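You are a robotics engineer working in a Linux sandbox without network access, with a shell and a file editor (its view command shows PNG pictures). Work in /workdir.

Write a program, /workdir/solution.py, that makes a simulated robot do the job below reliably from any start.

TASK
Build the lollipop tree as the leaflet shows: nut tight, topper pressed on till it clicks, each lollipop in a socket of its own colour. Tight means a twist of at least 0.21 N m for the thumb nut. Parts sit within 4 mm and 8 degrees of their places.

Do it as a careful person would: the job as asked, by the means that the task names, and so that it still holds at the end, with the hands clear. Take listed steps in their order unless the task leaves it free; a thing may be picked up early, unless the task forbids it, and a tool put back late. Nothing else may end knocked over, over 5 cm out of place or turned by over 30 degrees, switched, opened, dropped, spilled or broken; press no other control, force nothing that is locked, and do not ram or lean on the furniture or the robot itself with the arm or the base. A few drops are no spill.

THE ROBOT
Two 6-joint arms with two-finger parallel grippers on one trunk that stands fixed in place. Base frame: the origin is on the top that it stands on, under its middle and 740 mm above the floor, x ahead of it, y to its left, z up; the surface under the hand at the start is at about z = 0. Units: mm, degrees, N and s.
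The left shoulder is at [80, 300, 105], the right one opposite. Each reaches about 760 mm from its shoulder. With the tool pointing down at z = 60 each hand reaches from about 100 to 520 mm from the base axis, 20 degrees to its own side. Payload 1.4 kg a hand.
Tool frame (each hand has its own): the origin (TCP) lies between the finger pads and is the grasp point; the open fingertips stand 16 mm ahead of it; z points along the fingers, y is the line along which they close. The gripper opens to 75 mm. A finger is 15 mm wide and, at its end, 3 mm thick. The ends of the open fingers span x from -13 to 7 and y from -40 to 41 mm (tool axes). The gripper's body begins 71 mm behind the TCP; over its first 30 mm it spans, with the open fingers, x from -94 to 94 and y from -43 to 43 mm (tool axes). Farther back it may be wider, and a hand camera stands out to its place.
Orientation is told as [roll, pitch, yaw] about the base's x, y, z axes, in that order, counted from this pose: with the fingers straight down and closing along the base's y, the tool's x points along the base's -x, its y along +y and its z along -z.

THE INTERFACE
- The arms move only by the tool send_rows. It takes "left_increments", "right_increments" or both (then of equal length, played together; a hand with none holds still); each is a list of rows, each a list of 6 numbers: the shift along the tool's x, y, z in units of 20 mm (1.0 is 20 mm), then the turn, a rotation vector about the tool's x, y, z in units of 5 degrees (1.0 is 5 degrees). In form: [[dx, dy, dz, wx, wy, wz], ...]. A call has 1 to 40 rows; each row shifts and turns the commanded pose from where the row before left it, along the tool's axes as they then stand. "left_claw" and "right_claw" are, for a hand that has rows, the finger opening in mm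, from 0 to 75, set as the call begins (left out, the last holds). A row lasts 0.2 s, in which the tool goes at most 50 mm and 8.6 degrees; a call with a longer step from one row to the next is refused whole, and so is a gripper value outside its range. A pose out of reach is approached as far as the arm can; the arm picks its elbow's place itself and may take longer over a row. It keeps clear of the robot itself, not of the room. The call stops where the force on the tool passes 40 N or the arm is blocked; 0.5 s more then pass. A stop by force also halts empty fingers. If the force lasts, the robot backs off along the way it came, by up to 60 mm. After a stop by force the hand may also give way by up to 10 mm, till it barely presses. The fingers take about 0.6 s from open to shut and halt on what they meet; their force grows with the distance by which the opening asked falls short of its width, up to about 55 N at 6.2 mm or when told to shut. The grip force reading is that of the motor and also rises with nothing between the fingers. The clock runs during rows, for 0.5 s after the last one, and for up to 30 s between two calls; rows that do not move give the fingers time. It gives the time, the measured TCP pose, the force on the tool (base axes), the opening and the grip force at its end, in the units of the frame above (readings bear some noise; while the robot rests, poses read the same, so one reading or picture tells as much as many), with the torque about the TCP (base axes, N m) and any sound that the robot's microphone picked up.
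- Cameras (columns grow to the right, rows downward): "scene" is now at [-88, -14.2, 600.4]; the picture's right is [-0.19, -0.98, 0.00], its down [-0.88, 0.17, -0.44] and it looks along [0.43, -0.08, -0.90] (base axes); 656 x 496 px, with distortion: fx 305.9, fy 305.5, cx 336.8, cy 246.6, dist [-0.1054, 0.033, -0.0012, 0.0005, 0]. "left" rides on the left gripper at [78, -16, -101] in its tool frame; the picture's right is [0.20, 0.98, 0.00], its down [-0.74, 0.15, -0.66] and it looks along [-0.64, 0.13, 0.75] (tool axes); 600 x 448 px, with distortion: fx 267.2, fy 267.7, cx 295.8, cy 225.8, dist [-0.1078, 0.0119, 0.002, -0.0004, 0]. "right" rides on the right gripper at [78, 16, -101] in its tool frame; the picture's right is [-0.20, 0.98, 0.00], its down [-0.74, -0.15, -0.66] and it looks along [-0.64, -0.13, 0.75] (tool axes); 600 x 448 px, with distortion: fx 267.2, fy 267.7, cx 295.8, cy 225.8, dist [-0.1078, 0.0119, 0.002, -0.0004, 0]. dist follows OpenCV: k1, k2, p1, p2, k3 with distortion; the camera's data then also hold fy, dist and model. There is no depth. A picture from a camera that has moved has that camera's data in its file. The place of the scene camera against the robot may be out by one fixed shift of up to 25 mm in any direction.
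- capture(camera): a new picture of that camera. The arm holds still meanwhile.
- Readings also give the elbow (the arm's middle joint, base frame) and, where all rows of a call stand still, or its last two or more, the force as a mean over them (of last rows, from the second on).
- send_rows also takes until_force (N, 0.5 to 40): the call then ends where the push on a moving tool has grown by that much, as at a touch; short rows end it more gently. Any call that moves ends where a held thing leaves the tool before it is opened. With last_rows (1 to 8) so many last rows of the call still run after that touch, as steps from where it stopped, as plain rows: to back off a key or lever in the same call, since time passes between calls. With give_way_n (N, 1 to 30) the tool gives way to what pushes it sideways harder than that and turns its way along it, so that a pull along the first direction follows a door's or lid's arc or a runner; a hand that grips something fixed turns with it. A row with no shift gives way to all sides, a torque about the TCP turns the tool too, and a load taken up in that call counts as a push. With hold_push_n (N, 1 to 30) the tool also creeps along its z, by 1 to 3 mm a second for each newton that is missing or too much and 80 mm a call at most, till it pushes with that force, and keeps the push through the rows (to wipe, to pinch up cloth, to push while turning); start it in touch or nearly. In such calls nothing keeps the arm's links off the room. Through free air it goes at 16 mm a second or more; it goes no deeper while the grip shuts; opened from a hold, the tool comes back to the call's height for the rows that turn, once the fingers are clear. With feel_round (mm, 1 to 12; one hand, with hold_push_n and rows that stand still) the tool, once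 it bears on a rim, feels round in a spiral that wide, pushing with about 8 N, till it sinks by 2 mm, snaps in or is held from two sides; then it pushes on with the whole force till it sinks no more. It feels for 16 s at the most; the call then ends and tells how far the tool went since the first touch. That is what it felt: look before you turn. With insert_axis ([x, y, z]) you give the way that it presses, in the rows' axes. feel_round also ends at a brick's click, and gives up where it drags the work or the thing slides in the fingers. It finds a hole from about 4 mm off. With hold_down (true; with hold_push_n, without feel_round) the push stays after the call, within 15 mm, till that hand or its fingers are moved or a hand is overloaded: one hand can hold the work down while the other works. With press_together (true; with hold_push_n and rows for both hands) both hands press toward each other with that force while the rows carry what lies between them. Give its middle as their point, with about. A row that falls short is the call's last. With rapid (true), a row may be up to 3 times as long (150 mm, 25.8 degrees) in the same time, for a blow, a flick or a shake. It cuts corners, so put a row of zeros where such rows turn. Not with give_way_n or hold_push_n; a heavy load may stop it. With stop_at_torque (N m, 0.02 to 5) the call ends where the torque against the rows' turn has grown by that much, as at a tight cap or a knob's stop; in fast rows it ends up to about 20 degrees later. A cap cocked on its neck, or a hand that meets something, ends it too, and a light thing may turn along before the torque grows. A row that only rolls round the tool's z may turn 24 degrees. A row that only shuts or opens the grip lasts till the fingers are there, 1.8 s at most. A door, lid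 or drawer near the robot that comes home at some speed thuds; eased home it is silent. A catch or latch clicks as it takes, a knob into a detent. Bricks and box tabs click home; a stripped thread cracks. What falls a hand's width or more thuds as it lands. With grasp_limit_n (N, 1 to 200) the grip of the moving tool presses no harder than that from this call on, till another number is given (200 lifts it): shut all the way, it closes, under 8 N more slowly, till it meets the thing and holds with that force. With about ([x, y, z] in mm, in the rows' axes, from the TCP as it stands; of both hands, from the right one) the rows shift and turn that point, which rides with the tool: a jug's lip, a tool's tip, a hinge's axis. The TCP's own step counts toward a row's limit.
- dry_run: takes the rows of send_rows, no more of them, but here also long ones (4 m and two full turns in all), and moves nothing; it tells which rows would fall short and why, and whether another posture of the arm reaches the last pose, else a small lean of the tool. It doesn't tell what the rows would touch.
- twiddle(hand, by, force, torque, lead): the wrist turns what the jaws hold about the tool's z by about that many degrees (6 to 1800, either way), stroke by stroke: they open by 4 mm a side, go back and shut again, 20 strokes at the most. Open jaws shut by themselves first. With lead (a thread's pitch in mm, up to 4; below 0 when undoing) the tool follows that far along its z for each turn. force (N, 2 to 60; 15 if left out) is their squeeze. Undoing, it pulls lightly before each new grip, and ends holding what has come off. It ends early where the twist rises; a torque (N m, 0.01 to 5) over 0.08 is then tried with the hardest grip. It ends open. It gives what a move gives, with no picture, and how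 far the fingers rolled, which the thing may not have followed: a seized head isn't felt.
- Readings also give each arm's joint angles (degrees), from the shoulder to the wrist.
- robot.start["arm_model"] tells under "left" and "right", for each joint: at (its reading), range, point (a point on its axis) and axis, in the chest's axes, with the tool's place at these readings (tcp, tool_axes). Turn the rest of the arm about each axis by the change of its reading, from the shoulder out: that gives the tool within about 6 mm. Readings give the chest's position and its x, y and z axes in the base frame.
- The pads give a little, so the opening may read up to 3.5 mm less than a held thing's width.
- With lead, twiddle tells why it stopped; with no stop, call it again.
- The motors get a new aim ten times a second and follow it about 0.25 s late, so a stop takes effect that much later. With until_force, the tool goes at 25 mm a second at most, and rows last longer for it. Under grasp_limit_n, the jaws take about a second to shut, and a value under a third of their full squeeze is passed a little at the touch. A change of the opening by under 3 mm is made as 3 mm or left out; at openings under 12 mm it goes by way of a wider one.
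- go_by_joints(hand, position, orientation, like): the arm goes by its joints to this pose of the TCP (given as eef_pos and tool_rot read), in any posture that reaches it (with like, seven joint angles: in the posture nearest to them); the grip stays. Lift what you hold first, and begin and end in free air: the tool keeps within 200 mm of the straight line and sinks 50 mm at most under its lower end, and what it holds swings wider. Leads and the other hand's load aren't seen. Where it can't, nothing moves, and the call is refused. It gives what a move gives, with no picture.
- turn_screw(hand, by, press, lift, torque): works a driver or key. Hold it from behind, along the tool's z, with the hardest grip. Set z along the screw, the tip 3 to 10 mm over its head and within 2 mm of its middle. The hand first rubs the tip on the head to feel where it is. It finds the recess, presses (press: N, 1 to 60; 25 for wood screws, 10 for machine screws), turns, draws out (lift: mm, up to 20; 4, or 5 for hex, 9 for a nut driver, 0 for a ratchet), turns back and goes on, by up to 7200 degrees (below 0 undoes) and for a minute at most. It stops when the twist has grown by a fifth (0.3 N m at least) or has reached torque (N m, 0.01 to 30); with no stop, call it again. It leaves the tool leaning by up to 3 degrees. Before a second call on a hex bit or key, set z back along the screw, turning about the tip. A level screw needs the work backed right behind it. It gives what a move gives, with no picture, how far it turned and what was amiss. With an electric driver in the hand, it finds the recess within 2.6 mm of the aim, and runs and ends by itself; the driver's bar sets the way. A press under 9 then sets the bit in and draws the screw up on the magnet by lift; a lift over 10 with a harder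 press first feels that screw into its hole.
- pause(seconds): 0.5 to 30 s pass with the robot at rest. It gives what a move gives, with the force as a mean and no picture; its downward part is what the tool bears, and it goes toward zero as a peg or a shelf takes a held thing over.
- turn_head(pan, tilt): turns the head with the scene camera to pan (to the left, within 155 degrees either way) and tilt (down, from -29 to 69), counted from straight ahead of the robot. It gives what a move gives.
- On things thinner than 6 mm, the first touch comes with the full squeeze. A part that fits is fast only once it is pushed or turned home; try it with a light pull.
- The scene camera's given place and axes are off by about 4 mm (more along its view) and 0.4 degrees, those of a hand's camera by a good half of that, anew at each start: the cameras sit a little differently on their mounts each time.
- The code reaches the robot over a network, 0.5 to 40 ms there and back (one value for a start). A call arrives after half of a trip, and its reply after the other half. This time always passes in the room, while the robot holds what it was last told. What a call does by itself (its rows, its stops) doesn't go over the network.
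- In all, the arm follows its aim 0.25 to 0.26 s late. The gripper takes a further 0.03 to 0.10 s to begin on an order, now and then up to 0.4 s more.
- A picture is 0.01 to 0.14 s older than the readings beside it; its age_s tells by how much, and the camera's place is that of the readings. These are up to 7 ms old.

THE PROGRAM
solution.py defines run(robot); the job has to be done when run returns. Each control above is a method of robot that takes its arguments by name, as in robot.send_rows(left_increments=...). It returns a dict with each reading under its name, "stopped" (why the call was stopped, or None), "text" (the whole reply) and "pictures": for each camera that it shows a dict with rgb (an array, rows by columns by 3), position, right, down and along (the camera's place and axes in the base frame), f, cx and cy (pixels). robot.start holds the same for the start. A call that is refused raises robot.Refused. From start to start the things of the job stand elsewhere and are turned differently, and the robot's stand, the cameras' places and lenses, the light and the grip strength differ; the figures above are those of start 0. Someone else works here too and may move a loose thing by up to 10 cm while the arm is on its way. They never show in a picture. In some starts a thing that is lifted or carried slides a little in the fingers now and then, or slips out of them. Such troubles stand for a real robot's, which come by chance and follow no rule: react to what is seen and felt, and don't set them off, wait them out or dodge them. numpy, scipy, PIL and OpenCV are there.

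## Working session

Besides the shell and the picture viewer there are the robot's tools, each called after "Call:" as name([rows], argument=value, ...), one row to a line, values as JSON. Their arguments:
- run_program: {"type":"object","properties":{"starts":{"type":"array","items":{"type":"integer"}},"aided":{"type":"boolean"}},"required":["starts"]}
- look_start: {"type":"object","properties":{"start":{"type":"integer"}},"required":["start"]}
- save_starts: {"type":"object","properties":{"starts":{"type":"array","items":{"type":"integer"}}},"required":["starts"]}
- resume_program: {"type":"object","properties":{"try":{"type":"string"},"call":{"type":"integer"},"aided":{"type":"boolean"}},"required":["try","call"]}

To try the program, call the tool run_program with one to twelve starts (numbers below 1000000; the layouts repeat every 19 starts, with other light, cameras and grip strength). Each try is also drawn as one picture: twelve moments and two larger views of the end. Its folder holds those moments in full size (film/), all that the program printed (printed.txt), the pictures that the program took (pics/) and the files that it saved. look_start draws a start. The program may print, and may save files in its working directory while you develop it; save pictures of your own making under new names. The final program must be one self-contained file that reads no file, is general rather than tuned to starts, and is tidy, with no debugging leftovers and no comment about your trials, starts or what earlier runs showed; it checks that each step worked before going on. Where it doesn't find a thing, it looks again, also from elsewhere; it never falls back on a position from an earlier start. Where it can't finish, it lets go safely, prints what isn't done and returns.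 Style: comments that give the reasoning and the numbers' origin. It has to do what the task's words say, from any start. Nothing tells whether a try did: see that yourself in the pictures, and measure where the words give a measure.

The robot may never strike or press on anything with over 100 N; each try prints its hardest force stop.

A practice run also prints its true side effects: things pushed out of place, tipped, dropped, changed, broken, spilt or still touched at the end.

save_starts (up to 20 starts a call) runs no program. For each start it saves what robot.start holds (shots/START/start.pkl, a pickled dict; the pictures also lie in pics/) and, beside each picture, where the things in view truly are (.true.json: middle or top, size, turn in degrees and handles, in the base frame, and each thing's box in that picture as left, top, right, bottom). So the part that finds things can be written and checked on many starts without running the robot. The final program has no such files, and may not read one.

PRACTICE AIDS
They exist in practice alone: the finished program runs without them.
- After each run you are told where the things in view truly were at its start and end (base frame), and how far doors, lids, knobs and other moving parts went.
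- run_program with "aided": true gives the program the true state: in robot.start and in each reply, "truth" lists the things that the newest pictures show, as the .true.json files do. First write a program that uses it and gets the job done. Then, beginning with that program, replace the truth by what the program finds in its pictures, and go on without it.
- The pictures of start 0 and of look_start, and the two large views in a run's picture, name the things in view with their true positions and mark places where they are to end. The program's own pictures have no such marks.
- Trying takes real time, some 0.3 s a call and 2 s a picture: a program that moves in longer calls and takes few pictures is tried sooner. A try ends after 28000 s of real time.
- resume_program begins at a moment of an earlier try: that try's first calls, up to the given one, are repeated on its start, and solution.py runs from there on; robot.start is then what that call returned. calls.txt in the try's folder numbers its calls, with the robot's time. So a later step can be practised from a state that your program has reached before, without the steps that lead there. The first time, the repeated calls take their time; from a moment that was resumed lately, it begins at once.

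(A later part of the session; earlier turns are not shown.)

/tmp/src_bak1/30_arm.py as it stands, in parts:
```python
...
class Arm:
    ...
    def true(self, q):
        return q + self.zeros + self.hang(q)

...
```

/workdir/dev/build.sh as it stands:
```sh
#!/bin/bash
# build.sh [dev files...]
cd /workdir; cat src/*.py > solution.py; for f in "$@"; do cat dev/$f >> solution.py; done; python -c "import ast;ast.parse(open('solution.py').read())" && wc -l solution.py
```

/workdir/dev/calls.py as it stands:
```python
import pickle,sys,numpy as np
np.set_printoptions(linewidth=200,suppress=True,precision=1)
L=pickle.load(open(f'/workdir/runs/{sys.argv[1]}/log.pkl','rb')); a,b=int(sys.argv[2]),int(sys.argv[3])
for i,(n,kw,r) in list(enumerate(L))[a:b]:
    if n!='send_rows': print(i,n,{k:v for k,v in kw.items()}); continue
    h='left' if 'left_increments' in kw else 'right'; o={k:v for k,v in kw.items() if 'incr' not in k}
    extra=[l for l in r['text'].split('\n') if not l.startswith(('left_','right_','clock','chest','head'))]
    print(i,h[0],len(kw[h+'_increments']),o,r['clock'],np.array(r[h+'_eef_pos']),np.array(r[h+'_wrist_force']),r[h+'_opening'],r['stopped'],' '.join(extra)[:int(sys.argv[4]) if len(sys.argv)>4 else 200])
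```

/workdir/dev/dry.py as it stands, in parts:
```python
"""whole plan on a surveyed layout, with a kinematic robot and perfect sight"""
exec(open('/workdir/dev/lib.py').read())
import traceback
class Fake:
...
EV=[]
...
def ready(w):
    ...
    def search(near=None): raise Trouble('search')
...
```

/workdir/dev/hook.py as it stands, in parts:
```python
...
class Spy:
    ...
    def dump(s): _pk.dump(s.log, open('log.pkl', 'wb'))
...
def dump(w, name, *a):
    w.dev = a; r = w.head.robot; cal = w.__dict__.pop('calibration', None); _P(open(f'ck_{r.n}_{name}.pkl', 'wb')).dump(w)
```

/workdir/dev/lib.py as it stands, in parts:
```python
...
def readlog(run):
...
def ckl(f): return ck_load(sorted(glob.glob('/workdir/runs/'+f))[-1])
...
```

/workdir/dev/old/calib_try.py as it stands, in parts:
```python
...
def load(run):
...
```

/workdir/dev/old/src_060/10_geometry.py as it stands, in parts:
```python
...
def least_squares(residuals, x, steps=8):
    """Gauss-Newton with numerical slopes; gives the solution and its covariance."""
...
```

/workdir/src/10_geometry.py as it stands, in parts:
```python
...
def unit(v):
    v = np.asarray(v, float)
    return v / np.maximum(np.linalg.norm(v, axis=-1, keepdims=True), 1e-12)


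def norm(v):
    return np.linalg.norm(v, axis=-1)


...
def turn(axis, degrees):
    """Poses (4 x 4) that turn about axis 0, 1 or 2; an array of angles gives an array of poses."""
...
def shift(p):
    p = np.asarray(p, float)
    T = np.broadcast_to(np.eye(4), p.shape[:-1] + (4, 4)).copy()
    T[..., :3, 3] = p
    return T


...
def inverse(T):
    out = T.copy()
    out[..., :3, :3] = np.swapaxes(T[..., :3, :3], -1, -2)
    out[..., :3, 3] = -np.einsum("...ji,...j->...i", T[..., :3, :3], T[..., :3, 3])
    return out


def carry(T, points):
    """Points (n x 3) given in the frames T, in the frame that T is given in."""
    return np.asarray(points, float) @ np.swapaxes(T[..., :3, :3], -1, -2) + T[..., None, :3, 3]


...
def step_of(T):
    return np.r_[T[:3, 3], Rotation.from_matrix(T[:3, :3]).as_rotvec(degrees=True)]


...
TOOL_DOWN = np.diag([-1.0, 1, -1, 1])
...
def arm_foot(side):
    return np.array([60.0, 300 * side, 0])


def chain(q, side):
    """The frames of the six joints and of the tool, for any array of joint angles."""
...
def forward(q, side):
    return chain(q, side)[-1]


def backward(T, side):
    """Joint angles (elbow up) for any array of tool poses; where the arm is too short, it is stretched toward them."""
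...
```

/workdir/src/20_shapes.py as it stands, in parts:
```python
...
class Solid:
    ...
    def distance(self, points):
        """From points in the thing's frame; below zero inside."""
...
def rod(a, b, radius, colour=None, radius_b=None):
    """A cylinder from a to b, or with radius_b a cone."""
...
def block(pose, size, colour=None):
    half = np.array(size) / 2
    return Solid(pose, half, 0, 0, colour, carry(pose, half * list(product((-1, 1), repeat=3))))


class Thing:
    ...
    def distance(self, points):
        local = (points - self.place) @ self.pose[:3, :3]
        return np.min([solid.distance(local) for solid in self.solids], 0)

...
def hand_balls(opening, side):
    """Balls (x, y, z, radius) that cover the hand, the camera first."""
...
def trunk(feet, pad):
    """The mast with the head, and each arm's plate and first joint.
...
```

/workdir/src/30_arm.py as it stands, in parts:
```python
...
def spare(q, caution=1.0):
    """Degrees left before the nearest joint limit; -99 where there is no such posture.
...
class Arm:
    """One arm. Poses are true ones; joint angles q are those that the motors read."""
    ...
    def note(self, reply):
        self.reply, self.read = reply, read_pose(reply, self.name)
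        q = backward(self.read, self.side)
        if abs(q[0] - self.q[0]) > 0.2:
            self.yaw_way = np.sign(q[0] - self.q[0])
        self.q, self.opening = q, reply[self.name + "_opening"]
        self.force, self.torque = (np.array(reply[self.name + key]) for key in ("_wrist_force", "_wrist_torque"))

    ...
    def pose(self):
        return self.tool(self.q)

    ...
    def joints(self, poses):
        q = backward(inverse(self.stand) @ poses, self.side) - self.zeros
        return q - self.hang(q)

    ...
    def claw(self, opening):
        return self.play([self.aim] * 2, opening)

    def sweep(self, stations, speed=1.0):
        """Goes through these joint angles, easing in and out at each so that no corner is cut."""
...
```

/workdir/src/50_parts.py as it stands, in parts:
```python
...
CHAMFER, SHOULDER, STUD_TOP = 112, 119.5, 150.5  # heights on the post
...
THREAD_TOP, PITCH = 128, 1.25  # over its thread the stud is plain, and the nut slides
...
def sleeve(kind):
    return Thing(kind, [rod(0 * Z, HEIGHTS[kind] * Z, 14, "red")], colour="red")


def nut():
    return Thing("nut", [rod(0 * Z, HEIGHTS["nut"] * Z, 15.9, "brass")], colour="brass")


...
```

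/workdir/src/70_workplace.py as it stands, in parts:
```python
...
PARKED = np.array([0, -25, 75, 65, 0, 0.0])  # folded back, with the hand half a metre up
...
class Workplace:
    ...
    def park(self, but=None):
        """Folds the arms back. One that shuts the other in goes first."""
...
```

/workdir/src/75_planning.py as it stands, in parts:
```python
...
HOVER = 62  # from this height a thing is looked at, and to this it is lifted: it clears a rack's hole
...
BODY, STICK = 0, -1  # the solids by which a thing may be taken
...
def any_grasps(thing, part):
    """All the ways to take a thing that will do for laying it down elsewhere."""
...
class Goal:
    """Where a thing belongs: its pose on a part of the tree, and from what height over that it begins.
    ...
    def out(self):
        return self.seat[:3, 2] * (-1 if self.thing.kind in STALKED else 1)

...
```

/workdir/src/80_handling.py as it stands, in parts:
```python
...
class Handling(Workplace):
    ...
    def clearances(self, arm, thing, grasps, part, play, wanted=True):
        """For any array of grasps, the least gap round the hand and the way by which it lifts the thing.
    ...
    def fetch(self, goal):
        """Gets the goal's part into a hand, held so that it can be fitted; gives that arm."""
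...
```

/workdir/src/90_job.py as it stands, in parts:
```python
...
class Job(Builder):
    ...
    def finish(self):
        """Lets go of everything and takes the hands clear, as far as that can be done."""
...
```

```bash
cd /workdir; tail -3 /tmp/d1.txt; python - <<'E'
import json,glob
for k in range(1901,2187,19):
    S={}
    for f in glob.glob(f'shots/{k}/pics/*.true.json'):
        d=json.load(open(f)); d=d if isinstance(d,list) else d.get('things',d)
        for t in d:
            c=t.get('centre') or t.get('middle')
            if c[0]<200: S[(t['name'],)+tuple(round(x) for x in c[:2])]=1
    print(k,list(S))
E
```

```text
  cpu 42 clock 806
layout 9 []
  cpu 43 clock 719
1901 [('yellow lollipop', 107, -451), ('yellow lollipop', 150, 66), ('yellow lollipop', 135, 175), ('orange lollipop', 144, -558)]
1920 [('yellow lollipop', 107, -451), ('yellow lollipop', 150, 66), ('yellow lollipop', 135, 175), ('orange lollipop', 144, -558)]
1939 [('yellow lollipop', 107, -451), ('yellow lollipop', 150, 66), ('yellow lollipop', 135, 175), ('orange lollipop', 144, -558)]
1958 [('yellow lollipop', 107, -451), ('yellow lollipop', 150, 66), ('yellow lollipop', 135, 175), ('orange lollipop', 144, -558)]
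1977 [('yellow lollipop', 107, -451), ('yellow lollipop', 150, 66), ('yellow lollipop', 135, 175), ('orange lollipop', 144, -558)]
1996 [('yellow lollipop', 107, -451), ('yellow lollipop', 150, 66), ('yellow lollipop', 135, 175), ('orange lollipop', 144, -558)]
2015 [('yellow lollipop', 107, -451), ('yellow lollipop', 150, 66), ('yellow lollipop', 135, 175), ('orange lollipop', 144, -558)]
2034 [('yellow lollipop', 107, -451), ('yellow lollipop', 150, 66), ('yellow lollipop', 135, 175), ('orange lollipop', 144, -558)]
2053 [('yellow lollipop', 107, -451), ('yellow lollipop', 150, 66), ('yellow lollipop', 135, 175), ('orange lollipop', 144, -558)]
2072 [('yellow lollipop', 107, -451), ('yellow lollipop', 150, 66), ('yellow lollipop', 135, 175), ('orange lollipop', 144, -558)]
2091 [('yellow lollipop', 107, -451), ('yellow lollipop', 150, 66), ('yellow lollipop', 135, 175), ('orange lollipop', 144, -558)]
2110 [('yellow lollipop', 107, -451), ('yellow lollipop', 150, 66), ('yellow lollipop', 135, 175), ('orange lollipop', 144, -558)]
2129 [('yellow lollipop', 107, -451), ('yellow lollipop', 150, 66), ('yellow lollipop', 135, 175), ('orange lollipop', 144, -558)]
2148 [('yellow lollipop', 107, -451), ('yellow lollipop', 150, 66), ('yellow lollipop', 135, 175), ('orange lollipop', 144, -558)]
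2167 [('yellow lollipop', 107, -451), ('yellow lollipop', 150, 66), ('yellow lollipop', 135, 175), ('orange lollipop', 144, -558)]
2186 [('yellow lollipop', 107, -451), ('yellow lollipop', 150, 66), ('yellow lollipop', 135, 175), ('orange lollipop', 144, -558)]
```

```bash
cd /workdir; cat > /tmp/d4.py <<'E'
__name__='x'
exec(open('/workdir/dev/dry.py').read())
for kind in 'nut','long sleeve':
  for p in (119,-208),(114,-208),(110,-215),(105,-190),(80,-175),(60,-178),(125,-300),(135,-300),(150,-300),(118,-250),(115,-400):
    w=ckl('061_start39/ck_183_smalltier.pkl' if kind=='nut' else '061_start39/ck_116_largetier.pkl'); R=ready(w); EV.clear()
    n=[t for t in w.things if t.kind==kind][0]; n.pose[:2,3]=p
    w.things=[t for t in w.things if t is n or t.kind in('leaflet','rack') or norm(t.place-n.place)>70]
    g=Goal(nut(),w.tree[0],shift(THREAD_TOP*Z),STUD_TOP+4-THREAD_TOP,(0,12)) if kind=='nut' else Goal(sleeve(kind),w.tree[0],shift(74*Z),STUD_TOP+5-74,(0,12,25,40))
    try: w.fetch(g); r='ok'
    except Trouble as e: r=str(e)
    print(kind,p,r,[(e[1][:8],e[2],e[3],e[4].tolist()[:2]) for e in EV if e[0]=='pick'],flush=True)
print(w.arms[1].foot)
E
python /tmp/d4.py
```

```text
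nut (119, -208) ok [('nut', 0, True, [119.0, -208.0]), ('nut', 0, True, [179.0, -114.0])]
nut (114, -208) ok [('nut', 0, True, [114.0, -208.0]), ('nut', 0, True, [180.0, -132.0])]
nut (110, -215) the nut couldn't be found or taken [('orange l', 0, True, [176.0, -269.0])]
nut (105, -190) ok [('nut', 0, True, [105.0, -190.0])]
nut (80, -175) ok [('nut', 0, True, [80.0, -175.0])]
nut (60, -178) ok [('nut', 0, True, [60.0, -178.0]), ('nut', 0, True, [221.0, -105.0])]
nut (125, -300) the nut couldn't be found or taken [('yellow l', 0, True, [106.0, -420.0])]
nut (135, -300) ok [('nut', 0, True, [135.0, -300.0]), ('nut', 0, True, [278.0, -294.0])]
nut (150, -300) ok [('nut', 0, True, [150.0, -300.0])]
nut (118, -250) ok [('nut', 0, True, [118.0, -250.0]), ('nut', 0, True, [197.0, -119.0])]
nut (115, -400) ok [('nut', 0, True, [115.0, -400.0])]
long sleeve (119, -208) ok [('long sle', 0, True, [119.0, -208.0])]
long sleeve (114, -208) ok [('long sle', 0, True, [114.0, -208.0]), ('long sle', 0, True, [183.0, -139.0])]
long sleeve (110, -215) ok [('long sle', 0, True, [110.0, -215.0]), ('long sle', 0, True, [174.0, -128.0])]
long sleeve (105, -190) ok [('long sle', 0, True, [105.0, -190.0])]
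long sleeve (80, -175) ok [('long sle', 0, True, [80.0, -175.0]), ('long sle', 0, True, [182.0, -83.0])]
long sleeve (60, -178) ok [('long sle', 0, True, [60.0, -178.0]), ('long sle', 0, True, [195.0, -154.0])]
long sleeve (125, -300) the long sleeve couldn't be found or taken [('nut', 0, True, [119.0, -208.0]), ('yellow l', 0, True, [106.0, -420.0])]
long sleeve (135, -300) ok [('long sle', 0, True, [135.0, -300.0]), ('long sle', 0, True, [151.0, -485.0])]
long sleeve (150, -300) ok [('long sle', 0, True, [150.0, -300.0])]
long sleeve (118, -250) ok [('long sle', 0, True, [118.0, -250.0]), ('long sle', 0, True, [177.0, -96.0])]
long sleeve (115, -400) ok [('long sle', 0, True, [115.0, -400.0])]
[  55.23 -298.97    0.  ]
```

```bash
cd /workdir; ls dev; cat > dev/rest.py <<'E'
def experiment(robot, w):
    w.room = trunk([a.foot for a in w.arms], 12) + [t for t in w.room if t.kind != "trunk"]
    w.undone = w.undone[1:]
    for step in w.fasten, w.crown:
        step()
    w.finish()
E
echo 061_start39/ck_183_smalltier.pkl > dev/resume.txt; dev/build.sh hook.py rest.py
```

```text
build.sh
calls.py
det.py
dims.py
dry.py
e1.py
e10.py
e11.py
e12.py
e13.py
e14.py
e15.py
e16.py
e17.py
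e18.py
e2.py
e3.py
e4.py
e5.py
e6.py
e7.py
e8.py
e9.py
exp_survey.py
final.py
full.py
hook.py
lib.py
lint.py
mock.py
mont.py
old
probe.py
sub.py
2900 solution.py
```

Call:
resume_program(try="061_start39", call=183)

```text
start 39: the program ran to its end; ended at 802 s after 105 calls; force stops 0; side effects: none; picture: runs/064_start39/film.png
truly, at the start (base frame, mm): short sleeve middle [444.0, -15.0, 11.0], turned 132.0 degrees; long sleeve middle [458.0, 39.0, 23.0], turned 174.0 degrees; large tier middle [302.0, 40.0, 15.0], turned -90.0 degrees; small tier middle [279.0, -363.0, 15.0], turned -2.0 degrees; red lollipop middle [222.0, 326.0, 9.0], turned 124.0 degrees; yellow lollipop middle [107.0, -451.0, 9.0], turned 173.0 degrees; red lollipop middle [450.0, -247.0, 9.0], turned -73.0 degrees; yellow lollipop middle [150.0, 66.0, 9.0], turned 105.0 degrees; red lollipop middle [451.0, -640.0, 9.0], turned -72.0 degrees; yellow lollipop middle [394.0, -340.0, 9.0], turned 62.0 degrees; red lollipop middle [319.0, 321.0, 9.0], turned 34.0 degrees; yellow lollipop middle [135.0, 175.0, 9.0], turned -46.0 degrees; green lollipop middle [296.0, -662.0, 9.0], turned -81.0 degrees; purple lollipop middle [453.0, 279.0, 9.0], turned 6.0 degrees; orange lollipop middle [144.0, -558.0, 9.0], turned 52.0 degrees; green lollipop middle [475.0, 141.0, 9.0], turned -67.0 degrees
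truly, at the end (base frame, mm): large tier middle [312.0, -175.0, 59.0], turned -89.0 degrees; small tier middle [312.0, -175.0, 120.0], turned -90.0 degrees; red lollipop middle [222.0, 326.0, 9.0], turned 124.0 degrees; yellow lollipop middle [107.0, -451.0, 9.0], turned 173.0 degrees; red lollipop middle [450.0, -247.0, 9.0], turned -73.0 degrees; yellow lollipop middle [150.0, 66.0, 9.0], turned 105.0 degrees; red lollipop middle [451.0, -640.0, 9.0], turned -72.0 degrees; yellow lollipop middle [394.0, -340.0, 9.0], turned 62.0 degrees; red lollipop middle [319.0, 321.0, 9.0], turned 34.0 degrees; yellow lollipop middle [135.0, 175.0, 9.0], turned -46.0 degrees; green lollipop middle [296.0, -662.0, 9.0], turned -81.0 degrees; purple lollipop middle [453.0, 279.0, 9.0], turned 6.0 degrees; orange lollipop middle [144.0, -558.0, 9.0], turned 52.0 degrees; green lollipop middle [475.0, 141.0, 9.0], turned -67.0 degrees; orange lollipop middle [204.0, -18.0, 8.0], turned -146.0 degrees; thumb nut middle [123.0, -206.0, 7.0], turned 41.0 degrees
Trying again: the nut couldn't be found or taken.
Trying again: the nut couldn't be found or taken.
Trying again: the nut couldn't be found or taken.
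Trying again: the nut couldn't be found or taken.
Trying again: the nut couldn't be found or taken.
   ~~~~~~~~~~^^^^^^^^^^^^^^^^^^^^^^^
  File "solution.py", line 2899, in experiment
    step()
    ~~~~^^
  File "solution.py", line 2753, in fasten
    self.attempt(self.fit, Goal(nut(), self.tree[0], shift(THREAD_TOP * Z), STUD_TOP + 4 - THREAD_TOP, (0, 12)))
    ~~~~~~~~~~~~^^^^^^^^^^^^^^^^^^^^^^^^^^^^^^^^^^^^^^^^^^^^^^^^^^^^^^^^^^^^^^^^^^^^^^^^^^^^^^^^^^^^^^^^^^^^^^^^
  File "solution.py", line 2719, in attempt
    raise Trouble(reason)
<run_path>.Trouble: the nut couldn't be found or taken
```

```bash
cd /workdir; cat runs/064_start39/log.txt | cut -c1-150; python dev/calls.py 064_start39 1 30 200
```

```text
186 seen nut 0.93 [0.3 0.5 0.1]
191 seen nut 0.56 [-0.4 -0.5 -0. ]
199 seen nut 0.71 [ 3.   1.5 -0.2]
205 seen nut 0.74 [-3.4 -1.1  0.2]
210 seen nut 0.0 [ 0.  0. -0.]
210 lost ['nut']
220 seen nut 0.82 [ 5.4  3.7 -0.7]
225 seen nut 0.05 [-2.6  8.1  0.2]
225 lost ['nut']
234 seen orange lollipop 0.82 [ 0.6  1.  -0.1]
238 shut True 0 [0. 0. 1.] 25.8 [-0.3  0.1  0.5 -0.3  0.1 -0.1] [-1.3  1.2 -1.3]
246 laid [184.5   9.5  13.1] 0.5
246 TROUBLE the nut couldn't be found or taken [('fit', 2729), ('slip_on', 2501), ('fetch', 2322)]
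256 tree 0.57 [-0.1  0.9 -1.9  0.1 -0.1  1. ]
256 tier 0.57 [ 0.1  0.  -1.7 -0.  -0.1  0. ]
256 tier 0.61 [ 0.1  0.1 -1.5 -0.1 -0.2 -0.2]
256 TROUBLE the nut couldn't be found or taken [('fit', 2729), ('slip_on', 2501), ('fetch', 2322)]
267 tree 0.54 [ 0.5 -0.4  0.2 -0.  -0.2 -0.2]
267 tier 0.54 [-0.1 -0.   0.2 -0.1 -0.   0. ]
267 tier 0.58 [ 0.3  0.1  0.3 -0.4 -0.   0.5]
267 TROUBLE the nut couldn't be found or taken [('fit', 2729), ('slip_on', 2501), ('fetch', 2322)]
277 tree 0.59 [-0.   0.2  0.9 -0.2  0.2  0.1]
277 tier 0.59 [ 0.   0.   0.8 -0.2  0.2 -0. ]
277 tier 0.6 [-0.5 -0.2  0.9 -0.1  0.1 -0.9]
277 TROUBLE the nut couldn't be found or taken [('fit', 2729), ('slip_on', 2501), ('fetch', 2322)]
288 tree 0.58 [ 0.2 -0.2 -0.3 -0.3  0.  -0. ]
288 tier 0.59 [ 0.   0.  -0.3 -0.2  0.  -0. ]
288 tier 0.66 [ 0.4 -0.  -0.8  0.1 -0.1  0.6]
288 TROUBLE the nut couldn't be found or taken [('fit', 2729), ('slip_on', 2501), ('fetch', 2322)]
1 r 2 {'right_claw': 51.8} 351.1 [ 310.3 -179.1  185.8] [0.1 0.5 0.1] 52.0 None right joints allow a turn about the tool's z of: [240.0, -10.0]
2 r 36 {} 358.8 [ 126.9 -206.2   84.3] [-0.9 -0.4  0. ] 52.0 None right joints allow a turn about the tool's z of: [10.0, -80.0]
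3 capture {'camera': 'right'}
4 r 6 {} 359.8 [ 126.  -206.4   74.7] [0.2 1.7 2.2] 52.0 None right hand out of reach, approached as far as the arm can: row 2 (row 2: the arm would meet the robot's body; short by 11.0 mm and 0.0 degrees) right joints allow a turn about the tool's z of: [0.0, -
5 r 2 {} 360.7 [ 123.6 -206.7   82.9] [ 0.2  0.  -0.6] 52.0 None right joints allow a turn about the tool's z of: [0.0, -80.0]
6 r 2 {'right_claw': 57.8} 378.1 [ 123.4 -206.7   83.2] [ 0.1 -0.6 -0.7] 57.8 None right joints allow a turn about the tool's z of: [0.0, -80.0]
7 r 22 {} 383.1 [ 135.9 -188.    80.8] [1.  0.3 0.1] 57.8 None right joints allow a turn about the tool's z of: [120.0, -130.0]
8 capture {'camera': 'right'}
9 r 6 {} 384.9 [ 124.  -202.5   29.7] [0.3 0.6 1.8] 58.1 None right joints allow a turn about the tool's z of: [60.0, 0.0]
10 r 4 {} 386.3 [ 124.9 -203.3   25.8] [ 0.4 -0.3  6.8] 57.8 None right joints allow a turn about the tool's z of: [60.0, 0.0]
11 r 3 {} 387.2 [ 125.4 -203.9   25. ] [-1.3  0.7  8.6] 57.8 None right hand out of reach, approached as far as the arm can: row 2 (row 2: the arm would meet the robot's body; short by 3.0 mm and 1.0 degrees) right joints allow a turn about the tool's z of: [60.0, 0
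12 r 6 {} 388.9 [ 130.  -194.1   73. ] [ 0.  -0.2 -0.8] 57.8 None right joints allow a turn about the tool's z of: [120.0, -130.0]
13 l 2 {'left_claw': 51.8} 406.6 [317.2 299.6 406.9] [-0.7 -0.2  0. ] 52.0 None left joints allow a turn about the tool's z of: [120.0, -120.0]
14 r 23 {} 411.9 [ 325.9 -298.1  394.3] [-0.8  1.3 -3. ] 57.8 None right joints allow a turn about the tool's z of: [120.0, -120.0]
15 l 28 {} 418.1 [ 121.5 -212.8   93.6] [ 2.1 -5.1  1.6] 52.0 None left joints allow a turn about the tool's z of: [60.0, -180.0]
16 capture {'camera': 'left'}
17 l 6 {} 419.4 [ 121.4 -213.1   71.3] [ 0.6 -0.9  1.5] 52.0 None left hand out of reach, approached as far as the arm can: row 3 (row 3: the arm would meet the robot's body; short by 11.0 mm and 0.0 degrees) left joints allow a turn about the tool's z of: [60.0, -1
18 l 3 {} 420.5 [ 120.9 -210.8   86.6] [ 0.9  1.5 -0.4] 52.0 None left joints allow a turn about the tool's z of: [60.0, -180.0]
19 r 2 {'right_claw': 51.8} 437.9 [ 325.2 -298.3  394.3] [-0.7  0.7  0.8] 52.0 None right joints allow a turn about the tool's z of: [120.0, -120.0]
20 l 34 {} 445.3 [317.9 297.5 407.1] [ 0.1 -0.3  1.5] 52.0 None left joints allow a turn about the tool's z of: [120.0, -120.0]
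21 r 15 {} 448.8 [ 123.4 -205.2   81.9] [ 1.3 -1.  -0.6] 52.0 None right joints allow a turn about the tool's z of: [0.0, -40.0]
22 capture {'camera': 'right'}
23 r 6 {} 449.8 [ 121.8 -206.7   65.1] [0.3 0.9 0.5] 52.0 None right hand out of reach, approached as far as the arm can: row 2 (row 2: the arm would meet the robot's body; short by 5.0 mm and 0.0 degrees) right joints allow a turn about the tool's z of: [0.0, -3
24 r 3 {} 450.9 [ 118.3 -207.4   79.9] [ 0.6  0.  -0.3] 52.0 None right joints allow a turn about the tool's z of: [0.0, -40.0]
25 r 2 {'right_claw': 38.8} 468.7 [ 118.2 -207.5   80.1] [-0.4 -1.1 -0.3] 38.8 None right joints allow a turn about the tool's z of: [10.0, -40.0]
26 r 33 {} 475.8 [ 128.6 -207.6   84.2] [-0.2 -0.1 -0.5] 38.8 None right joints allow a turn about the tool's z of: [0.0, -60.0]
27 capture {'camera': 'right'}
28 r 8 {} 478.3 [ 149.9 -166.2  113.4] [ 0.  -0.3  0.3] 38.8 None right joints allow a turn about the tool's z of: [0.0, -120.0]
29 capture {'camera': 'right'}
```

```bash
cd /workdir; cat > /tmp/b7.py <<'E'
exec(open('/workdir/dev/lib.py').read())
w=ckl('061_start39/ck_183_smalltier.pkl'); print([a.foot for a in w.arms],[a.zeros for a in w.arms])
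def rep(run,calls,w):
    L=readlog(run)
    for i in calls:
        n,kw,r=L[i]; h='left' if 'left_increments' in kw else 'right'; a=w.arms[h=='right']; a.note(r); hand=hand_balls(a.opening,a.side)
        o=[]
        for T,f in (a.read,arm_foot(-1)),(a.pose,w.arms[1].foot):
            M=carry(T,hand[:,:3]); d=block(shift(f),(74,202,112)).distance(M)-hand[:,3]; d2=rod(f,f+146*Z,58).distance(M)-hand[:,3]
            o+=[T[:3,3].round(),'box %.0f'%d.min(),hand[d.argmin()].round(),M[d.argmin()].round(),'rod %.0f'%d2.min(),'low %.1f |'%(M[:,2]-hand[:,3]).min()]
        print(i,h[0],a.opening,'z',a.pose[:3,2],'x',a.pose[:3,0],*o)
rep('064_start39',[4,9,10,11,17,23],w)
rep('050_start20',[201,202,203,204],ckl('050_start20/ck_*_smalltier.pkl'))
E
python /tmp/b7.py;  python dev/calls.py 050_start20 196 208 100
```

```text
[array([ 67.46, 300.63,   0.  ]), array([  55.23, -298.97,    0.  ])] [array([ 0.59,  0.21, -0.27,  2.03,  1.87, -0.07]), array([ 0.28,  0.24, -0.14, -0.67,  0.8 , -2.25])]
196 r 5 {} 446.5 [ 405.9 -163.7  109.5] [ 0.2  0.6 -1. ] 38.8 None right joints allow a turn about the tool's z of: [20.0, -220.0]
197 capture {'camera': 'right'}
198 r 2 {'right_claw': 51.8} 466.2 [ 406.2 -163.6  109.6] [0.6 0.2 0. ] 52.0 None right joints allow a turn about the tool's z of: [20.0, -220.0]
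199 r 27 {} 472.2 [ 121.1 -205.8   83.5] [0.2 0.9 0.1] 52.0 None right joints allow a turn about the tool's z of: [10.0, -20.0]
200 capture {'camera': 'right'}
201 r 6 {} 474.0 [ 118.9 -206.1   26.8] [-0.1  0.4  0.6] 52.0 None right joints allow a turn about the tool's z of: [0.0, 0.0]
202 r 3 {} 475.1 [ 119.  -205.7   20.1] [-1.4  0.1  0.3] 52.0 None right joints allow a turn about the tool's z of: [0.0, 0.0]
203 r 2 {} 476.0 [ 119.4 -206.7   19.4] [-0.4  0.3  0.1] 52.0 None right joints allow a turn about the tool's z of: [0.0, 0.0]
204 r 2 {'right_claw': 0.0} 477.1 [ 119.  -206.6   19.1] [ 0.1 -0.3  0.7] 29.6 None right joints allow a turn about the tool's z of: [0.0, 0.0]
205 r 9 {} 479.4 [ 118.  -208.3   77.6] [ 0.6 -0.4 -1.6] 29.6 None right joints allow a turn about the tool's z of: [30.0, -20.0]
206 r 40 {} 488.0 [ 138.8 -100.4  133.4] [1.4 1.2 0.3] 29.6 None right joints allow a turn about the tool's z of: [140.0, -110.0]
207 r 8 {} 490.1 [ 172.1 -135.7   79.3] [-1.  -0.7 -0.4] 29.6 None right joints allow a turn about the tool's z of: [140.0, -120.0]Traceback (most recent call last):
  File "/tmp/b7.py", line 12, in <module>
    rep('064_start39',[4,9,10,11,17,23],w)
    ~~~^^^^^^^^^^^^^^^^^^^^^^^^^^^^^^^^^^^
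  File "/tmp/b7.py", line 4, in rep
    L=readlog(run)
  File "<string>", line 11, in readlog
AssertionError: ('/workdir/runs/064_start39/pics/225_right.png', 'left')
```

```bash
cd /workdir; sed -i "s|L=readlog(run)|L=pickle.load(open('/workdir/runs/'+run+'/log.pkl','rb'))|" /tmp/b7.py; python /tmp/b7.py
```

```text
[array([ 67.46, 300.63,   0.  ]), array([  55.23, -298.97,    0.  ])] [array([ 0.59,  0.21, -0.27,  2.03,  1.87, -0.07]), array([ 0.28,  0.24, -0.14, -0.67,  0.8 , -2.25])]
4 r 52.0 z [-0.15  0.13 -0.98] x [-0.75  0.63  0.2 ] [ 126. -206.   75.] box 6 [  5. -27.  14.   1.] [ 101. -221.   62.] rod 6 low 58.6 | [ 121. -208.   71.] box 5 [  5. -27.  14.   1.] [  98. -224.   58.] rod 4 low 55.3 |
9 r 58.1 z [-0.21 -0.25 -0.94] x [-0.61 -0.72  0.33] [ 124. -202.   30.] box 9 [ 5. 30. 14.  1.] [  95. -189.   18.] rod 11 low 13.6 | [ 123. -203.   27.] box 7 [ 5. 30. 14.  1.] [  94. -190.   15.] rod 8 low 10.6 |
10 r 57.8 z [-0.2  -0.26 -0.95] x [-0.61 -0.72  0.32] [ 125. -203.   26.] box 8 [ 5. 30. 14.  1.] [  96. -190.   14.] rod 9 low 9.7 | [ 124. -203.   23.] box 6 [ 5. 30. 14.  1.] [  95. -191.   11.] rod 7 low 6.4 |
11 r 57.8 z [-0.2  -0.25 -0.95] x [-0.61 -0.72  0.32] [ 125. -204.   25.] box 7 [ 5. 30. 14.  1.] [  97. -191.   13.] rod 9 low 8.9 | [ 124. -204.   22.] box 5 [ 5. 30. 14.  1.] [  95. -192.   10.] rod 7 low 5.6 |
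17 l 52.0 z [-0.51 -0.44 -0.74] x [ 0.56  0.48 -0.67] [ 121. -213.   71.] box 2 [  1. -27.  14.   1.] [  97. -199.   59.] rod 27 low 54.5 | [ 127. -203.   59.] box 10 [ -4. -27.  14.   1.] [ 100. -190.   51.] rod 31 low 43.3 |
23 r 52.0 z [ 0.21  0.03 -0.98] x [-0.96 -0.17 -0.21] [ 122. -207.   65.] box 23 [  4. -29.   0.   3.] [ 122. -236.   64.] rod 11 low 48.5 | [ 118. -208.   63.] box 23 [ 4. 29.  0.  3.] [ 110. -180.   62.] rod 11 low 46.8 |
201 r 52.0 z [ 0.19  0.07 -0.98] x [-0.92 -0.33 -0.21] [ 119. -206.   27.] box 17 [ -2.  34. -33.   8.] [ 104. -176.   60.] rod 11 low 10.1 | [ 117. -209.   26.] box 15 [ -2.  34. -33.   8.] [ 100. -179.   59.] rod 8 low 9.6 |
202 r 52.0 z [ 0.2   0.07 -0.98] x [-0.92 -0.34 -0.21] [ 119. -206.   20.] box 17 [ -2.  34. -33.   8.] [ 104. -175.   53.] rod 11 low 3.4 | [ 117. -209.   19.] box 15 [ -2.  34. -33.   8.] [ 100. -178.   52.] rod 8 low 2.9 |
203 r 52.0 z [ 0.2   0.07 -0.98] x [-0.92 -0.34 -0.21] [ 119. -207.   19.] box 16 [ -2.  34. -33.   8.] [ 104. -176.   53.] rod 10 low 2.6 | [ 117. -209.   19.] box 14 [ -2.  34. -33.   8.] [ 100. -179.   51.] rod 6 low 2.2 |
204 r 29.6 z [ 0.2   0.07 -0.98] x [-0.92 -0.34 -0.21] [ 119. -207.   19.] box 8 [ -2.  23. -33.   8.] [ 107. -187.   52.] rod 10 low 2.5 | [ 116. -209.   18.] box 7 [ -2.  23. -33.   8.] [ 103. -190.   51.] rod 7 low 2.0 |
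```

```bash
cd /workdir; rm dev/resume.txt; cat > dev/probe.py <<'E'
def experiment(robot, w):
    arms = [Arm(robot, n) for n in ("left", "right")]
    arms[0].partner, arms[1].partner = arms[::-1]
    for arm in arms:
        arm.sweep([arm.q - [0, 25, 0, 0, 0, 0], np.r_[arm.q[0], PARKED[1:]]])
    rng = np.random.default_rng(2); out = []; foot = arm_foot(-1)
    arm = arms[1]; arm.sweep([np.array([0, -10, 110, 70, 0, 0.0])])
    for op in (30, 56):
        arm.claw(op); arm.claw(op); hand = hand_balls(op, -1); n = 0
        while n < 800:
            p = foot + rng.uniform([-30, -230, 12], [190, 230, 110])
            T = shift(p) @ turn(2, rng.uniform(0, 360)) @ turn(1, rng.uniform(-55, 45)) @ turn(0, rng.normal() * 8) @ TOOL_DOWN
            o = Z if rng.uniform() < .4 else unit(unit((p - foot) * [1, 1, 0]) + rng.normal(size=3) * [.4, .4, 0] + Z * rng.uniform(0, .8))
            way = shift(np.linspace(54, 0, 19)[:, None] * o) @ T
            q = backward(way, -1)
            if spare(q, 0.5).min() < 2: continue
            M = carry(way, hand[:, :3])
            if (M[-1, :, 2] - hand[:, 3]).min() < -2: continue
            d = np.minimum(block(shift(foot), (74, 202, 112)).distance(M), rod(foot, foot + 150 * Z, 58).distance(M)) - hand[:, 3]
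            d = d.min(1)
            if d[0] < 18 or d.min() > 2: continue
            q0 = backward(arm.aim, -1); hi = backward(shift(50 * unit(o + Z)) @ way[0], -1)
            if spare(hi, 0.2) < 1: continue
            aims = np.concatenate([forward(q0 + (hi - q0) * np.linspace(0, 1, 22)[1:, None], -1), way])
            steps = inverse(np.concatenate([arm.aim[None], aims[:-1]])) @ aims
            rows = [(step_of(s) / [20, 20, 20, 5, 5, 5]).tolist() for s in steps]
            try:
                r = robot.dry_run(right_increments=rows); t = r['text']
            except robot.Refused as e:
                t = 'REFUSED ' + str(e)
            out.append((op, aims, t)); n += 1
            if n < 4:
                try: print(t[:130], '||', robot.dry_run(right_increments=rows, right_claw=75)['text'][:130], list(r))
                except Exception as e: print('claw', e)
    _pk.dump(out, open('probe.pkl', 'wb'))
E
dev/build.sh hook.py probe.py
```

```text
2929 solution.py
```

Call:
run_program(starts=[1], aided=true)

```text
start 1: the program ran to its end; ended at 53 s after 1613 calls; force stops 0; side effects: none; picture: runs/065_start1/film.png
truly, at the start (base frame, mm): short sleeve middle [444.0, -15.0, 11.0], turned 132.0 degrees; long sleeve middle [458.0, 39.0, 23.0], turned 174.0 degrees; large tier middle [302.0, 40.0, 15.0], turned -90.0 degrees; small tier middle [279.0, -363.0, 15.0], turned -2.0 degrees; red lollipop middle [222.0, 326.0, 9.0], turned 124.0 degrees; yellow lollipop middle [107.0, -451.0, 9.0], turned 173.0 degrees; red lollipop middle [450.0, -247.0, 9.0], turned -73.0 degrees; yellow lollipop middle [150.0, 66.0, 9.0], turned 105.0 degrees; red lollipop middle [451.0, -640.0, 9.0], turned -72.0 degrees; yellow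 lollipop middle [394.0, -340.0, 9.0], turned 62.0 degrees; red lollipop middle [319.0, 321.0, 9.0], turned 34.0 degrees; yellow lollipop middle [135.0, 175.0, 9.0], turned -46.0 degrees; green lollipop middle [296.0, -662.0, 9.0], turned -81.0 degrees; purple lollipop middle [453.0, 279.0, 9.0], turned 6.0 degrees; orange lollipop middle [144.0, -558.0, 9.0], turned 52.0 degrees; green lollipop middle [475.0, 141.0, 9.0], turned -67.0 degrees
truly, at the end (base frame, mm): short sleeve middle [444.0, -15.0, 11.0], turned 132.0 degrees; long sleeve middle [458.0, 39.0, 23.0], turned 174.0 degrees; large tier middle [302.0, 40.0, 15.0], turned -90.0 degrees; small tier middle [279.0, -363.0, 15.0], turned -2.0 degrees; red lollipop middle [222.0, 326.0, 9.0], turned 124.0 degrees; red lollipop middle [450.0, -247.0, 9.0], turned -73.0 degrees; yellow lollipop middle [150.0, 66.0, 9.0], turned 105.0 degrees; red lollipop middle [451.0, -640.0, 9.0], turned -72.0 degrees; yellow lollipop middle [394.0, -340.0, 9.0], turned 62.0 degrees; red lollipop middle [319.0, 321.0, 9.0], turned 34.0 degrees; yellow lollipop middle [135.0, 175.0, 9.0], turned -46.0 degrees; green lollipop middle [296.0, -662.0, 9.0], turned -81.0 degrees; purple lollipop middle [453.0, 279.0, 9.0], turned 6.0 degrees; green lollipop middle [475.0, 141.0, 9.0], turned -67.0 degrees; purple lollipop middle [523.0, -528.0, 9.0], turned 89.0 degrees; orange lollipop middle [188.0, -236.0, 9.0], turned -14.0 degrees
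right hand would fall short: row 39, 40 (row 39: the arm would meet the robot's body; short by 3.0 mm and 0.0 degrees; no clear po || right hand would fall short: row 39, 40 (row 39: the arm would meet the robot's body; short by 3.0 mm and 0.0 degrees; no clear po ['stopped', 'text', 'right hand would fall short', 'truth', 'pictures']
right hand would fall short: row 33, 34, 35, 36, 37 (row 33: the arm would meet the robot's body; short by 3.0 mm and 0.0 degrees; || right hand would fall short: row 33, 34, 35, 36, 37 (row 33: the arm would meet the robot's body; short by 3.0 mm and 0.0 degrees; ['stopped', 'text', 'right hand would fall short', 'truth', 'pictures']
right hand would fall short: row 31, 32, 34, 36, 37 (row 31: the arm would meet the robot's body; short by 3.0 mm and 0.0 degrees; || right hand would fall short: row 31, 32, 34, 36, 37 (row 31: the arm would meet the robot's body; short by 3.0 mm and 0.0 degrees; ['stopped', 'text', 'right hand would fall short', 'truth', 'pictures']
right hand would fall short: row 33, 38, 39, 40 (row 33: the arm would meet the robot's body; short by 3.0 mm and 0.0 degrees; no  || right hand would fall short: row 33, 38, 39, 40 (row 33: the arm would meet the robot's body; short by 3.0 mm and 0.0 degrees; no  ['stopped', 'text', 'right hand would fall short', 'truth', 'pictures']
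right hand would fall short: row 35, 38, 39, 40 (row 35: the arm would meet the robot's body; short by 3.0 mm and 0.0 degrees; no  || right hand would fall short: row 35, 38, 39, 40 (row 35: the arm would meet the robot's body; short by 3.0 mm and 0.0 degrees; no  ['stopped', 'text', 'right hand would fall short', 'truth', 'pictures']
right hand would fall short: row 38, 39, 40 (row 38: the arm would meet the robot's body; short by 3.0 mm and 0.0 degrees; no clea || right hand would fall short: row 38, 39, 40 (row 38: the arm would meet the robot's body; short by 3.0 mm and 0.0 degrees; no clea ['stopped', 'text', 'right hand would fall short', 'truth', 'pictures']
```

```bash
cd /workdir; cat > /tmp/b8.py <<'E'
exec(open('/workdir/dev/lib.py').read())
import re
from scipy.optimize import least_squares
out=pickle.load(open('/workdir/runs/065_start1/probe.pkl','rb'))
B=[];F=[]
for op,aims,t in out:
    m=re.search(r"row (\d+): the arm would meet the robot's body; short by ([\d.]+)",t)
    if m and int(m[1])>22:
        k=int(m[1])-1; o=unit(aims[21,:3,3]-aims[-1,:3,3]); B.append((op,shift(min(float(m[2]),5)*o)@aims[k],-1))
    elif 'every row' in t: F.append((op,aims[-1],-1))
print(len(out),len(B),len(F))
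def balls(S):
    Ms=[];Rs=[];Q=[]
    for op,T,side in S:
        hand=hand_balls(op,side); Ms.append(carry(T,hand[:,:3])); Rs.append(hand[:,3]); Q.append(backward(T,side))
    Ms,Rs,Q=np.array(Ms),np.array(Rs),np.array(Q); fr=chain(Q,-1)
    return Ms-arm_foot(-1),carry(inverse(fr[0]),Ms),carry(inverse(fr[1]),Ms),Rs,Q
b,f=balls(B),balls(F)
pickle.dump((B,F,b,f),open('/tmp/BF.pkl','wb'))
def box(P,lo,hi):
    lo,hi=np.array(lo),np.array(hi); d=np.abs(P-(lo+hi)/2)-(hi-lo)/2
    return norm(np.maximum(d,0))+np.minimum(d.max(-1),0)
hand=hand_balls(30,-1); grp=np.where(np.arange(len(hand))==0,0,np.where(np.arange(len(hand))<4,1,np.where(hand[:,2]>-63,2,np.where(hand[:,2]>-100,3,4))))
def parts(x,S):
    M,Y1,U,R,Q=S; R=R+np.r_[x[11],0,0,x[12],0][grp]
    return np.array([box(M,[-x[0],-x[1],-50],[x[0],x[1],x[2]])-R,box(Y1,[-40,-x[4],50],[x[3],x[4],x[5]])-R,box(U,[-x[6],-x[7],x[8]],[x[6],x[7],300])-R])-x[9]
def gap(x,S): return parts(x,S).min((0,2))
x0=np.array([37,101,56,60,40,145,35,35,-35,5,0,0,0.])
def res(x): return np.r_[gap(x,b),np.minimum(0,gap(x,f)),(x-x0)*0.1]
x=least_squares(res,x0,loss='soft_l1',f_scale=2).x; print(x)
P=parts(x,b); g=P.min((0,2)); which=P.min(2).argmin(0); bl=np.array([P[w,i].argmin() for i,w in enumerate(which)])
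print('all',np.percentile(g,[0,5,25,50,75,95,100]),'free',np.percentile(gap(x,f),[0,5,25,50]))
for w in range(3):
    for k in range(5):
        s=(which==w)&(grp[bl]==k)
        if s.sum(): print(w,k,s.sum(),np.percentile(g[s],[0,5,25,50,75,95,100]))
for w in range(3):
    s=np.flatnonzero((which==w)&(np.abs(g)>5))
    for i in s[:14]: print(w,round(g[i]),B[i][0],hand[bl[i]].round(),b[w][i,bl[i]].round(),b[4][i].round())
E
python /tmp/b8.py
```

```text
1600 1249 294
[ 44.73 127.63  77.36  94.49  12.06 158.07  57.57  41.05 -45.08 -19.41  -0.     0.63  -3.85]
all [-21.37  -6.76  -2.32   0.25   3.24   8.87  21.17] free [-13.92  -5.27  -1.08   2.67]
0 0 63 [-13.78 -11.68  -4.99  -1.45   4.2   17.85  21.17]
0 2 364 [-21.37  -5.69  -1.84   0.55   3.     7.25  16.87]
0 3 14 [-1.8  -1.38  0.02  4.09  6.25  9.11 10.33]
0 4 1 [-2.26 -2.26 -2.26 -2.26 -2.26 -2.26 -2.26]
1 0 139 [-9.4  -7.23 -2.41  0.14  3.92  9.45 16.67]
1 1 4 [ 3.71  3.73  3.82  5.61  9.18 13.58 14.67]
1 2 115 [-4.65 -4.09 -2.02 -0.14  2.13  6.96 11.31]
1 3 15 [-2.62 -2.43 -1.43 -0.38  1.4   6.3   7.18]
1 4 13 [-9.76 -8.19 -4.41 -2.57  3.46  8.71 11.88]
2 0 281 [-13.04  -7.89  -2.46   1.05   5.27  10.46  15.31]
2 1 16 [-1.77  0.2   3.64  6.75  7.56 12.59 18.41]
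2 2 193 [-10.98  -6.02  -2.58  -0.75   1.53   4.82   8.87]
2 3 30 [-5.28 -4.67 -2.76 -0.59  1.01  3.06  5.58]
2 4 1 [2.88 2.88 2.88 2.88 2.88 2.88 2.88]
0 -5 30 [  76.   16. -100.   17.] [  5. 106.  70.] [ 67. -34. 154.  25.   1.  10.]
0 -5 30 [  2. -19.  -9.   4.] [  12. -107.   54.] [-91. -23. 141.  64.   5.  54.]
0 -9 30 [  2. -19.  -9.   4.] [  14. -104.   53.] [-81. -33. 145.  66.  15.  74.]
0 20 30 [  76.   16. -100.   17.] [ 63. 101.  40.] [ 49. -37. 162.   8.   4.   4.]
0 6 30 [-87.  34. -68.  10.] [ 11. 120.  60.] [ 95. -24. 153.  47.  35. -94.]
0 -6 30 [  76.   16. -100.   17.] [  37. -109.   66.] [-72. -23. 149.  26. -28. -24.]
0 -6 30 [-38.  26. -48.  10.] [  30. -112.   55.] [-57. -15. 149.  57.  18. -74.]
0 5 30 [ -4.  26. -48.  10.] [ 38. -98.  74.] [-81. -32. 149.  61. -27. -82.]
0 -8 30 [  76.   16. -100.   17.] [  25. -118.   67.] [-72. -28. 148.  41. -47. -55.]
0 7 30 [  76.   16. -100.   17.] [ 50. 101.  69.] [ 36. -48. 159.  24.   6.  22.]
0 6 30 [-56.  27. -62.  12.] [-36. 122.  76.] [ 128.  -23.  151.   51.   29. -105.]
0 11 30 [ -4.  26. -48.  10.] [ 19. 130.  78.] [ 86. -34. 149.  48.   5. -34.]
0 6 30 [  2. -19.  -9.   4.] [ 35. -90.  59.] [-62. -14. 138.  68.   3.  19.]
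0 -6 30 [  5. -16.  14.   1.] [  20. -102.   51.] [-55. -45. 145.  68.  24.  57.]
1 8 30 [  76.   16. -100.   17.] [ 77. -18. 141.] [ 81. -24. 137.  54.  -3. -18.]
1 7 30 [  76.   16. -100.   17.] [ 78.  18. 145.] [-78. -48. 141.  45.   2.   2.]
1 6 30 [-21. -29. -82.  14.] [ 91.  -7. 106.] [ 63. -32. 150.  65.  22.  98.]
1 -7 30 [  76.   16. -100.   17.] [ 69.  -3. 148.] [-22. -35. 137.  54. -17. -19.]
1 -8 30 [  76.   16. -100.   17.] [79. -2. 91.] [-15. -53. 154.  33.   2.  -8.]
1 9 30 [  76.   16. -100.   17.] [ 63.   0. 165.] [  8. -30. 134.  60.  -5. -10.]
1 7 30 [  76.   16. -100.   17.] [ 64. -17. 155.] [-47. -32. 136.  57.  -3. -17.]
1 7 30 [ -44.    0. -140.   31.] [112.  18. 118.] [-71. -19. 158.  58. -42.  52.]
1 10 30 [  76.   16. -100.   17.] [ 58.  -5. 166.] [-69. -35. 134.  61. -13. -17.]
1 5 30 [  76.   16. -100.   17.] [ 92.  15. 106.] [ -8. -52. 151.  34.  15.   9.]
1 12 30 [  76.   16. -100.   17.] [88. 22. 77.] [ -5. -43. 154.  33.  17.  14.]
1 -8 30 [  76.   16. -100.   17.] [ 81.   2. 142.] [ 90. -37. 139.  47.  -4.  -9.]
1 9 30 [  76.   16. -100.   17.] [ 81.  19. 142.] [ 70. -45. 141.  43. -17.  -7.]
1 -7 30 [  76.   16. -100.   17.] [ 83.   4. 129.] [ 35. -22. 138.  50.   6.  -2.]
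2 -6 30 [  76.   16. -100.   17.] [50.  1. 68.] [-32. -29. 133.  73.   2.  -6.]
2 -9 30 [  76.   16. -100.   17.] [47. 21. 62.] [-29.  -0. 135.  71.  -6.  -1.]
2 8 30 [  50.    8. -110.   10.] [ 56.  32. -21.] [ -6. -38. 149.  47.   6.  20.]
2 11 30 [  76.   16. -100.   17.] [ 42. -50.   4.] [  3. -29. 145.  51.  13. -25.]
2 15 30 [  76.   16. -100.   17.] [ 33. -55.  50.] [ 58.   6. 143.  65.  23. -22.]
2 11 30 [  76.   16. -100.   17.] [ 37. -50.  27.] [-36. -32. 143.  62.   4. -30.]
2 13 30 [  76.   16. -100.   17.] [69.  7. 27.] [ 97. -39. 134.  59.   1.  -3.]
2 6 30 [  76.   16. -100.   17.] [ 62. -24. -15.] [ 16. -38. 142.  47.  -8. -23.]
2 9 30 [  76.   16. -100.   17.] [ 37. -48.  -8.] [-26. -31. 146.  53.  -5. -35.]
2 6 30 [ -6. -29. -82.  14.] [ 52.  37. -19.] [ -3.  -5. 150.  62. -24.  42.]
2 -7 30 [  76.   16. -100.   17.] [48. 29. 45.] [100. -50. 136.  69.  10.  12.]
2 13 30 [  76.   16. -100.   17.] [69. -5. 28.] [-17. -41. 134.  59.  11.  -4.]
2 6 30 [  76.   16. -100.   17.] [ 62.  31. -22.] [-49. -25. 143.  42.  -5.   5.]
2 10 30 [  76.   16. -100.   17.] [66.  5. 34.] [ 22. -32. 134.  61.  -2.  -7.]
```

```bash
cd /workdir; cat > dev/probe2.py <<'E'
def experiment(robot, w):
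    walls = [t for t in w.room if t.kind != "trunk"]; feet = [a.foot for a in w.arms]
    thing = [t for t in w.things if t.kind == "nut"][0]; grasps = any_grasps(thing, BODY); res = []
    for arm in w.arms[::-1]:
        w.room = trunk(feet, 12) + walls
        w.park()
        for op in (39, 52):
            arm.claw(op); arm.claw(op)
            w.room = walls; g0, outs = w.clearances(arm, thing, grasps, BODY, op - 32)
            w.room = trunk(feet, 0) + walls; g1, o1 = w.clearances(arm, thing, grasps, BODY, op - 32)
            for k in np.flatnonzero((g0 > 0)):
                out = outs[k] if g1[k] < -3 else o1[k]
                way = arm.joints(shift(np.linspace(HOVER + 40, 0, 12)[:, None] * out) @ grasps[k])
                aims = forward(np.r_[np.linspace(backward(arm.aim, arm.side), way[0], 29)[1:], way], arm.side)
                steps = inverse(np.concatenate([arm.aim[None], aims[:-1]])) @ aims
                try: t = robot.dry_run(**{arm.name + "_increments": [(step_of(s) / [20, 20, 20, 5, 5, 5]).tolist() for s in steps]})["text"]
                except robot.Refused as e: t = "REFUSED " + str(e)
                res.append((arm.name, op, k, g0[k], g1[k], out, way[-1], t))
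    _pk.dump((grasps, res), open("probe.pkl", "wb"))
E
echo 061_start39/ck_183_smalltier.pkl > dev/resume.txt; dev/build.sh hook.py probe2.py
```

```text
2913 solution.py
```

Call:
resume_program(try="061_start39", call=183)

```text
start 39: the program ran to its end; ended at 357 s after 388 calls; force stops 0; side effects: none; picture: runs/066_start39/film.png
truly, at the start (base frame, mm): short sleeve middle [444.0, -15.0, 11.0], turned 132.0 degrees; long sleeve middle [458.0, 39.0, 23.0], turned 174.0 degrees; large tier middle [302.0, 40.0, 15.0], turned -90.0 degrees; small tier middle [279.0, -363.0, 15.0], turned -2.0 degrees; red lollipop middle [222.0, 326.0, 9.0], turned 124.0 degrees; yellow lollipop middle [107.0, -451.0, 9.0], turned 173.0 degrees; red lollipop middle [450.0, -247.0, 9.0], turned -73.0 degrees; yellow lollipop middle [150.0, 66.0, 9.0], turned 105.0 degrees; red lollipop middle [451.0, -640.0, 9.0], turned -72.0 degrees; yellow lollipop middle [394.0, -340.0, 9.0], turned 62.0 degrees; red lollipop middle [319.0, 321.0, 9.0], turned 34.0 degrees; yellow lollipop middle [135.0, 175.0, 9.0], turned -46.0 degrees; green lollipop middle [296.0, -662.0, 9.0], turned -81.0 degrees; purple lollipop middle [453.0, 279.0, 9.0], turned 6.0 degrees; orange lollipop middle [144.0, -558.0, 9.0], turned 52.0 degrees; green lollipop middle [475.0, 141.0, 9.0], turned -67.0 degrees
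truly, at the end (base frame, mm): large tier middle [312.0, -175.0, 59.0], turned -89.0 degrees; small tier middle [312.0, -175.0, 120.0], turned -91.0 degrees; red lollipop middle [222.0, 326.0, 9.0], turned 124.0 degrees; red lollipop middle [450.0, -247.0, 9.0], turned -73.0 degrees; yellow lollipop middle [150.0, 66.0, 9.0], turned 105.0 degrees; red lollipop middle [451.0, -640.0, 9.0], turned -72.0 degrees; yellow lollipop middle [394.0, -340.0, 9.0], turned 62.0 degrees; red lollipop middle [319.0, 321.0, 9.0], turned 34.0 degrees; yellow lollipop middle [135.0, 175.0, 9.0], turned -46.0 degrees; green lollipop middle [296.0, -662.0, 9.0], turned -81.0 degrees; purple lollipop middle [453.0, 279.0, 9.0], turned 6.0 degrees; orange lollipop middle [144.0, -558.0, 9.0], turned 52.0 degrees; green lollipop middle [475.0, 141.0, 9.0], turned -67.0 degrees; purple lollipop middle [523.0, -528.0, 9.0], turned 89.0 degrees; orange lollipop middle [188.0, -236.0, 9.0], turned -14.0 degrees; thumb nut middle [123.0, -206.0, 7.0], turned 41.0 degrees
```

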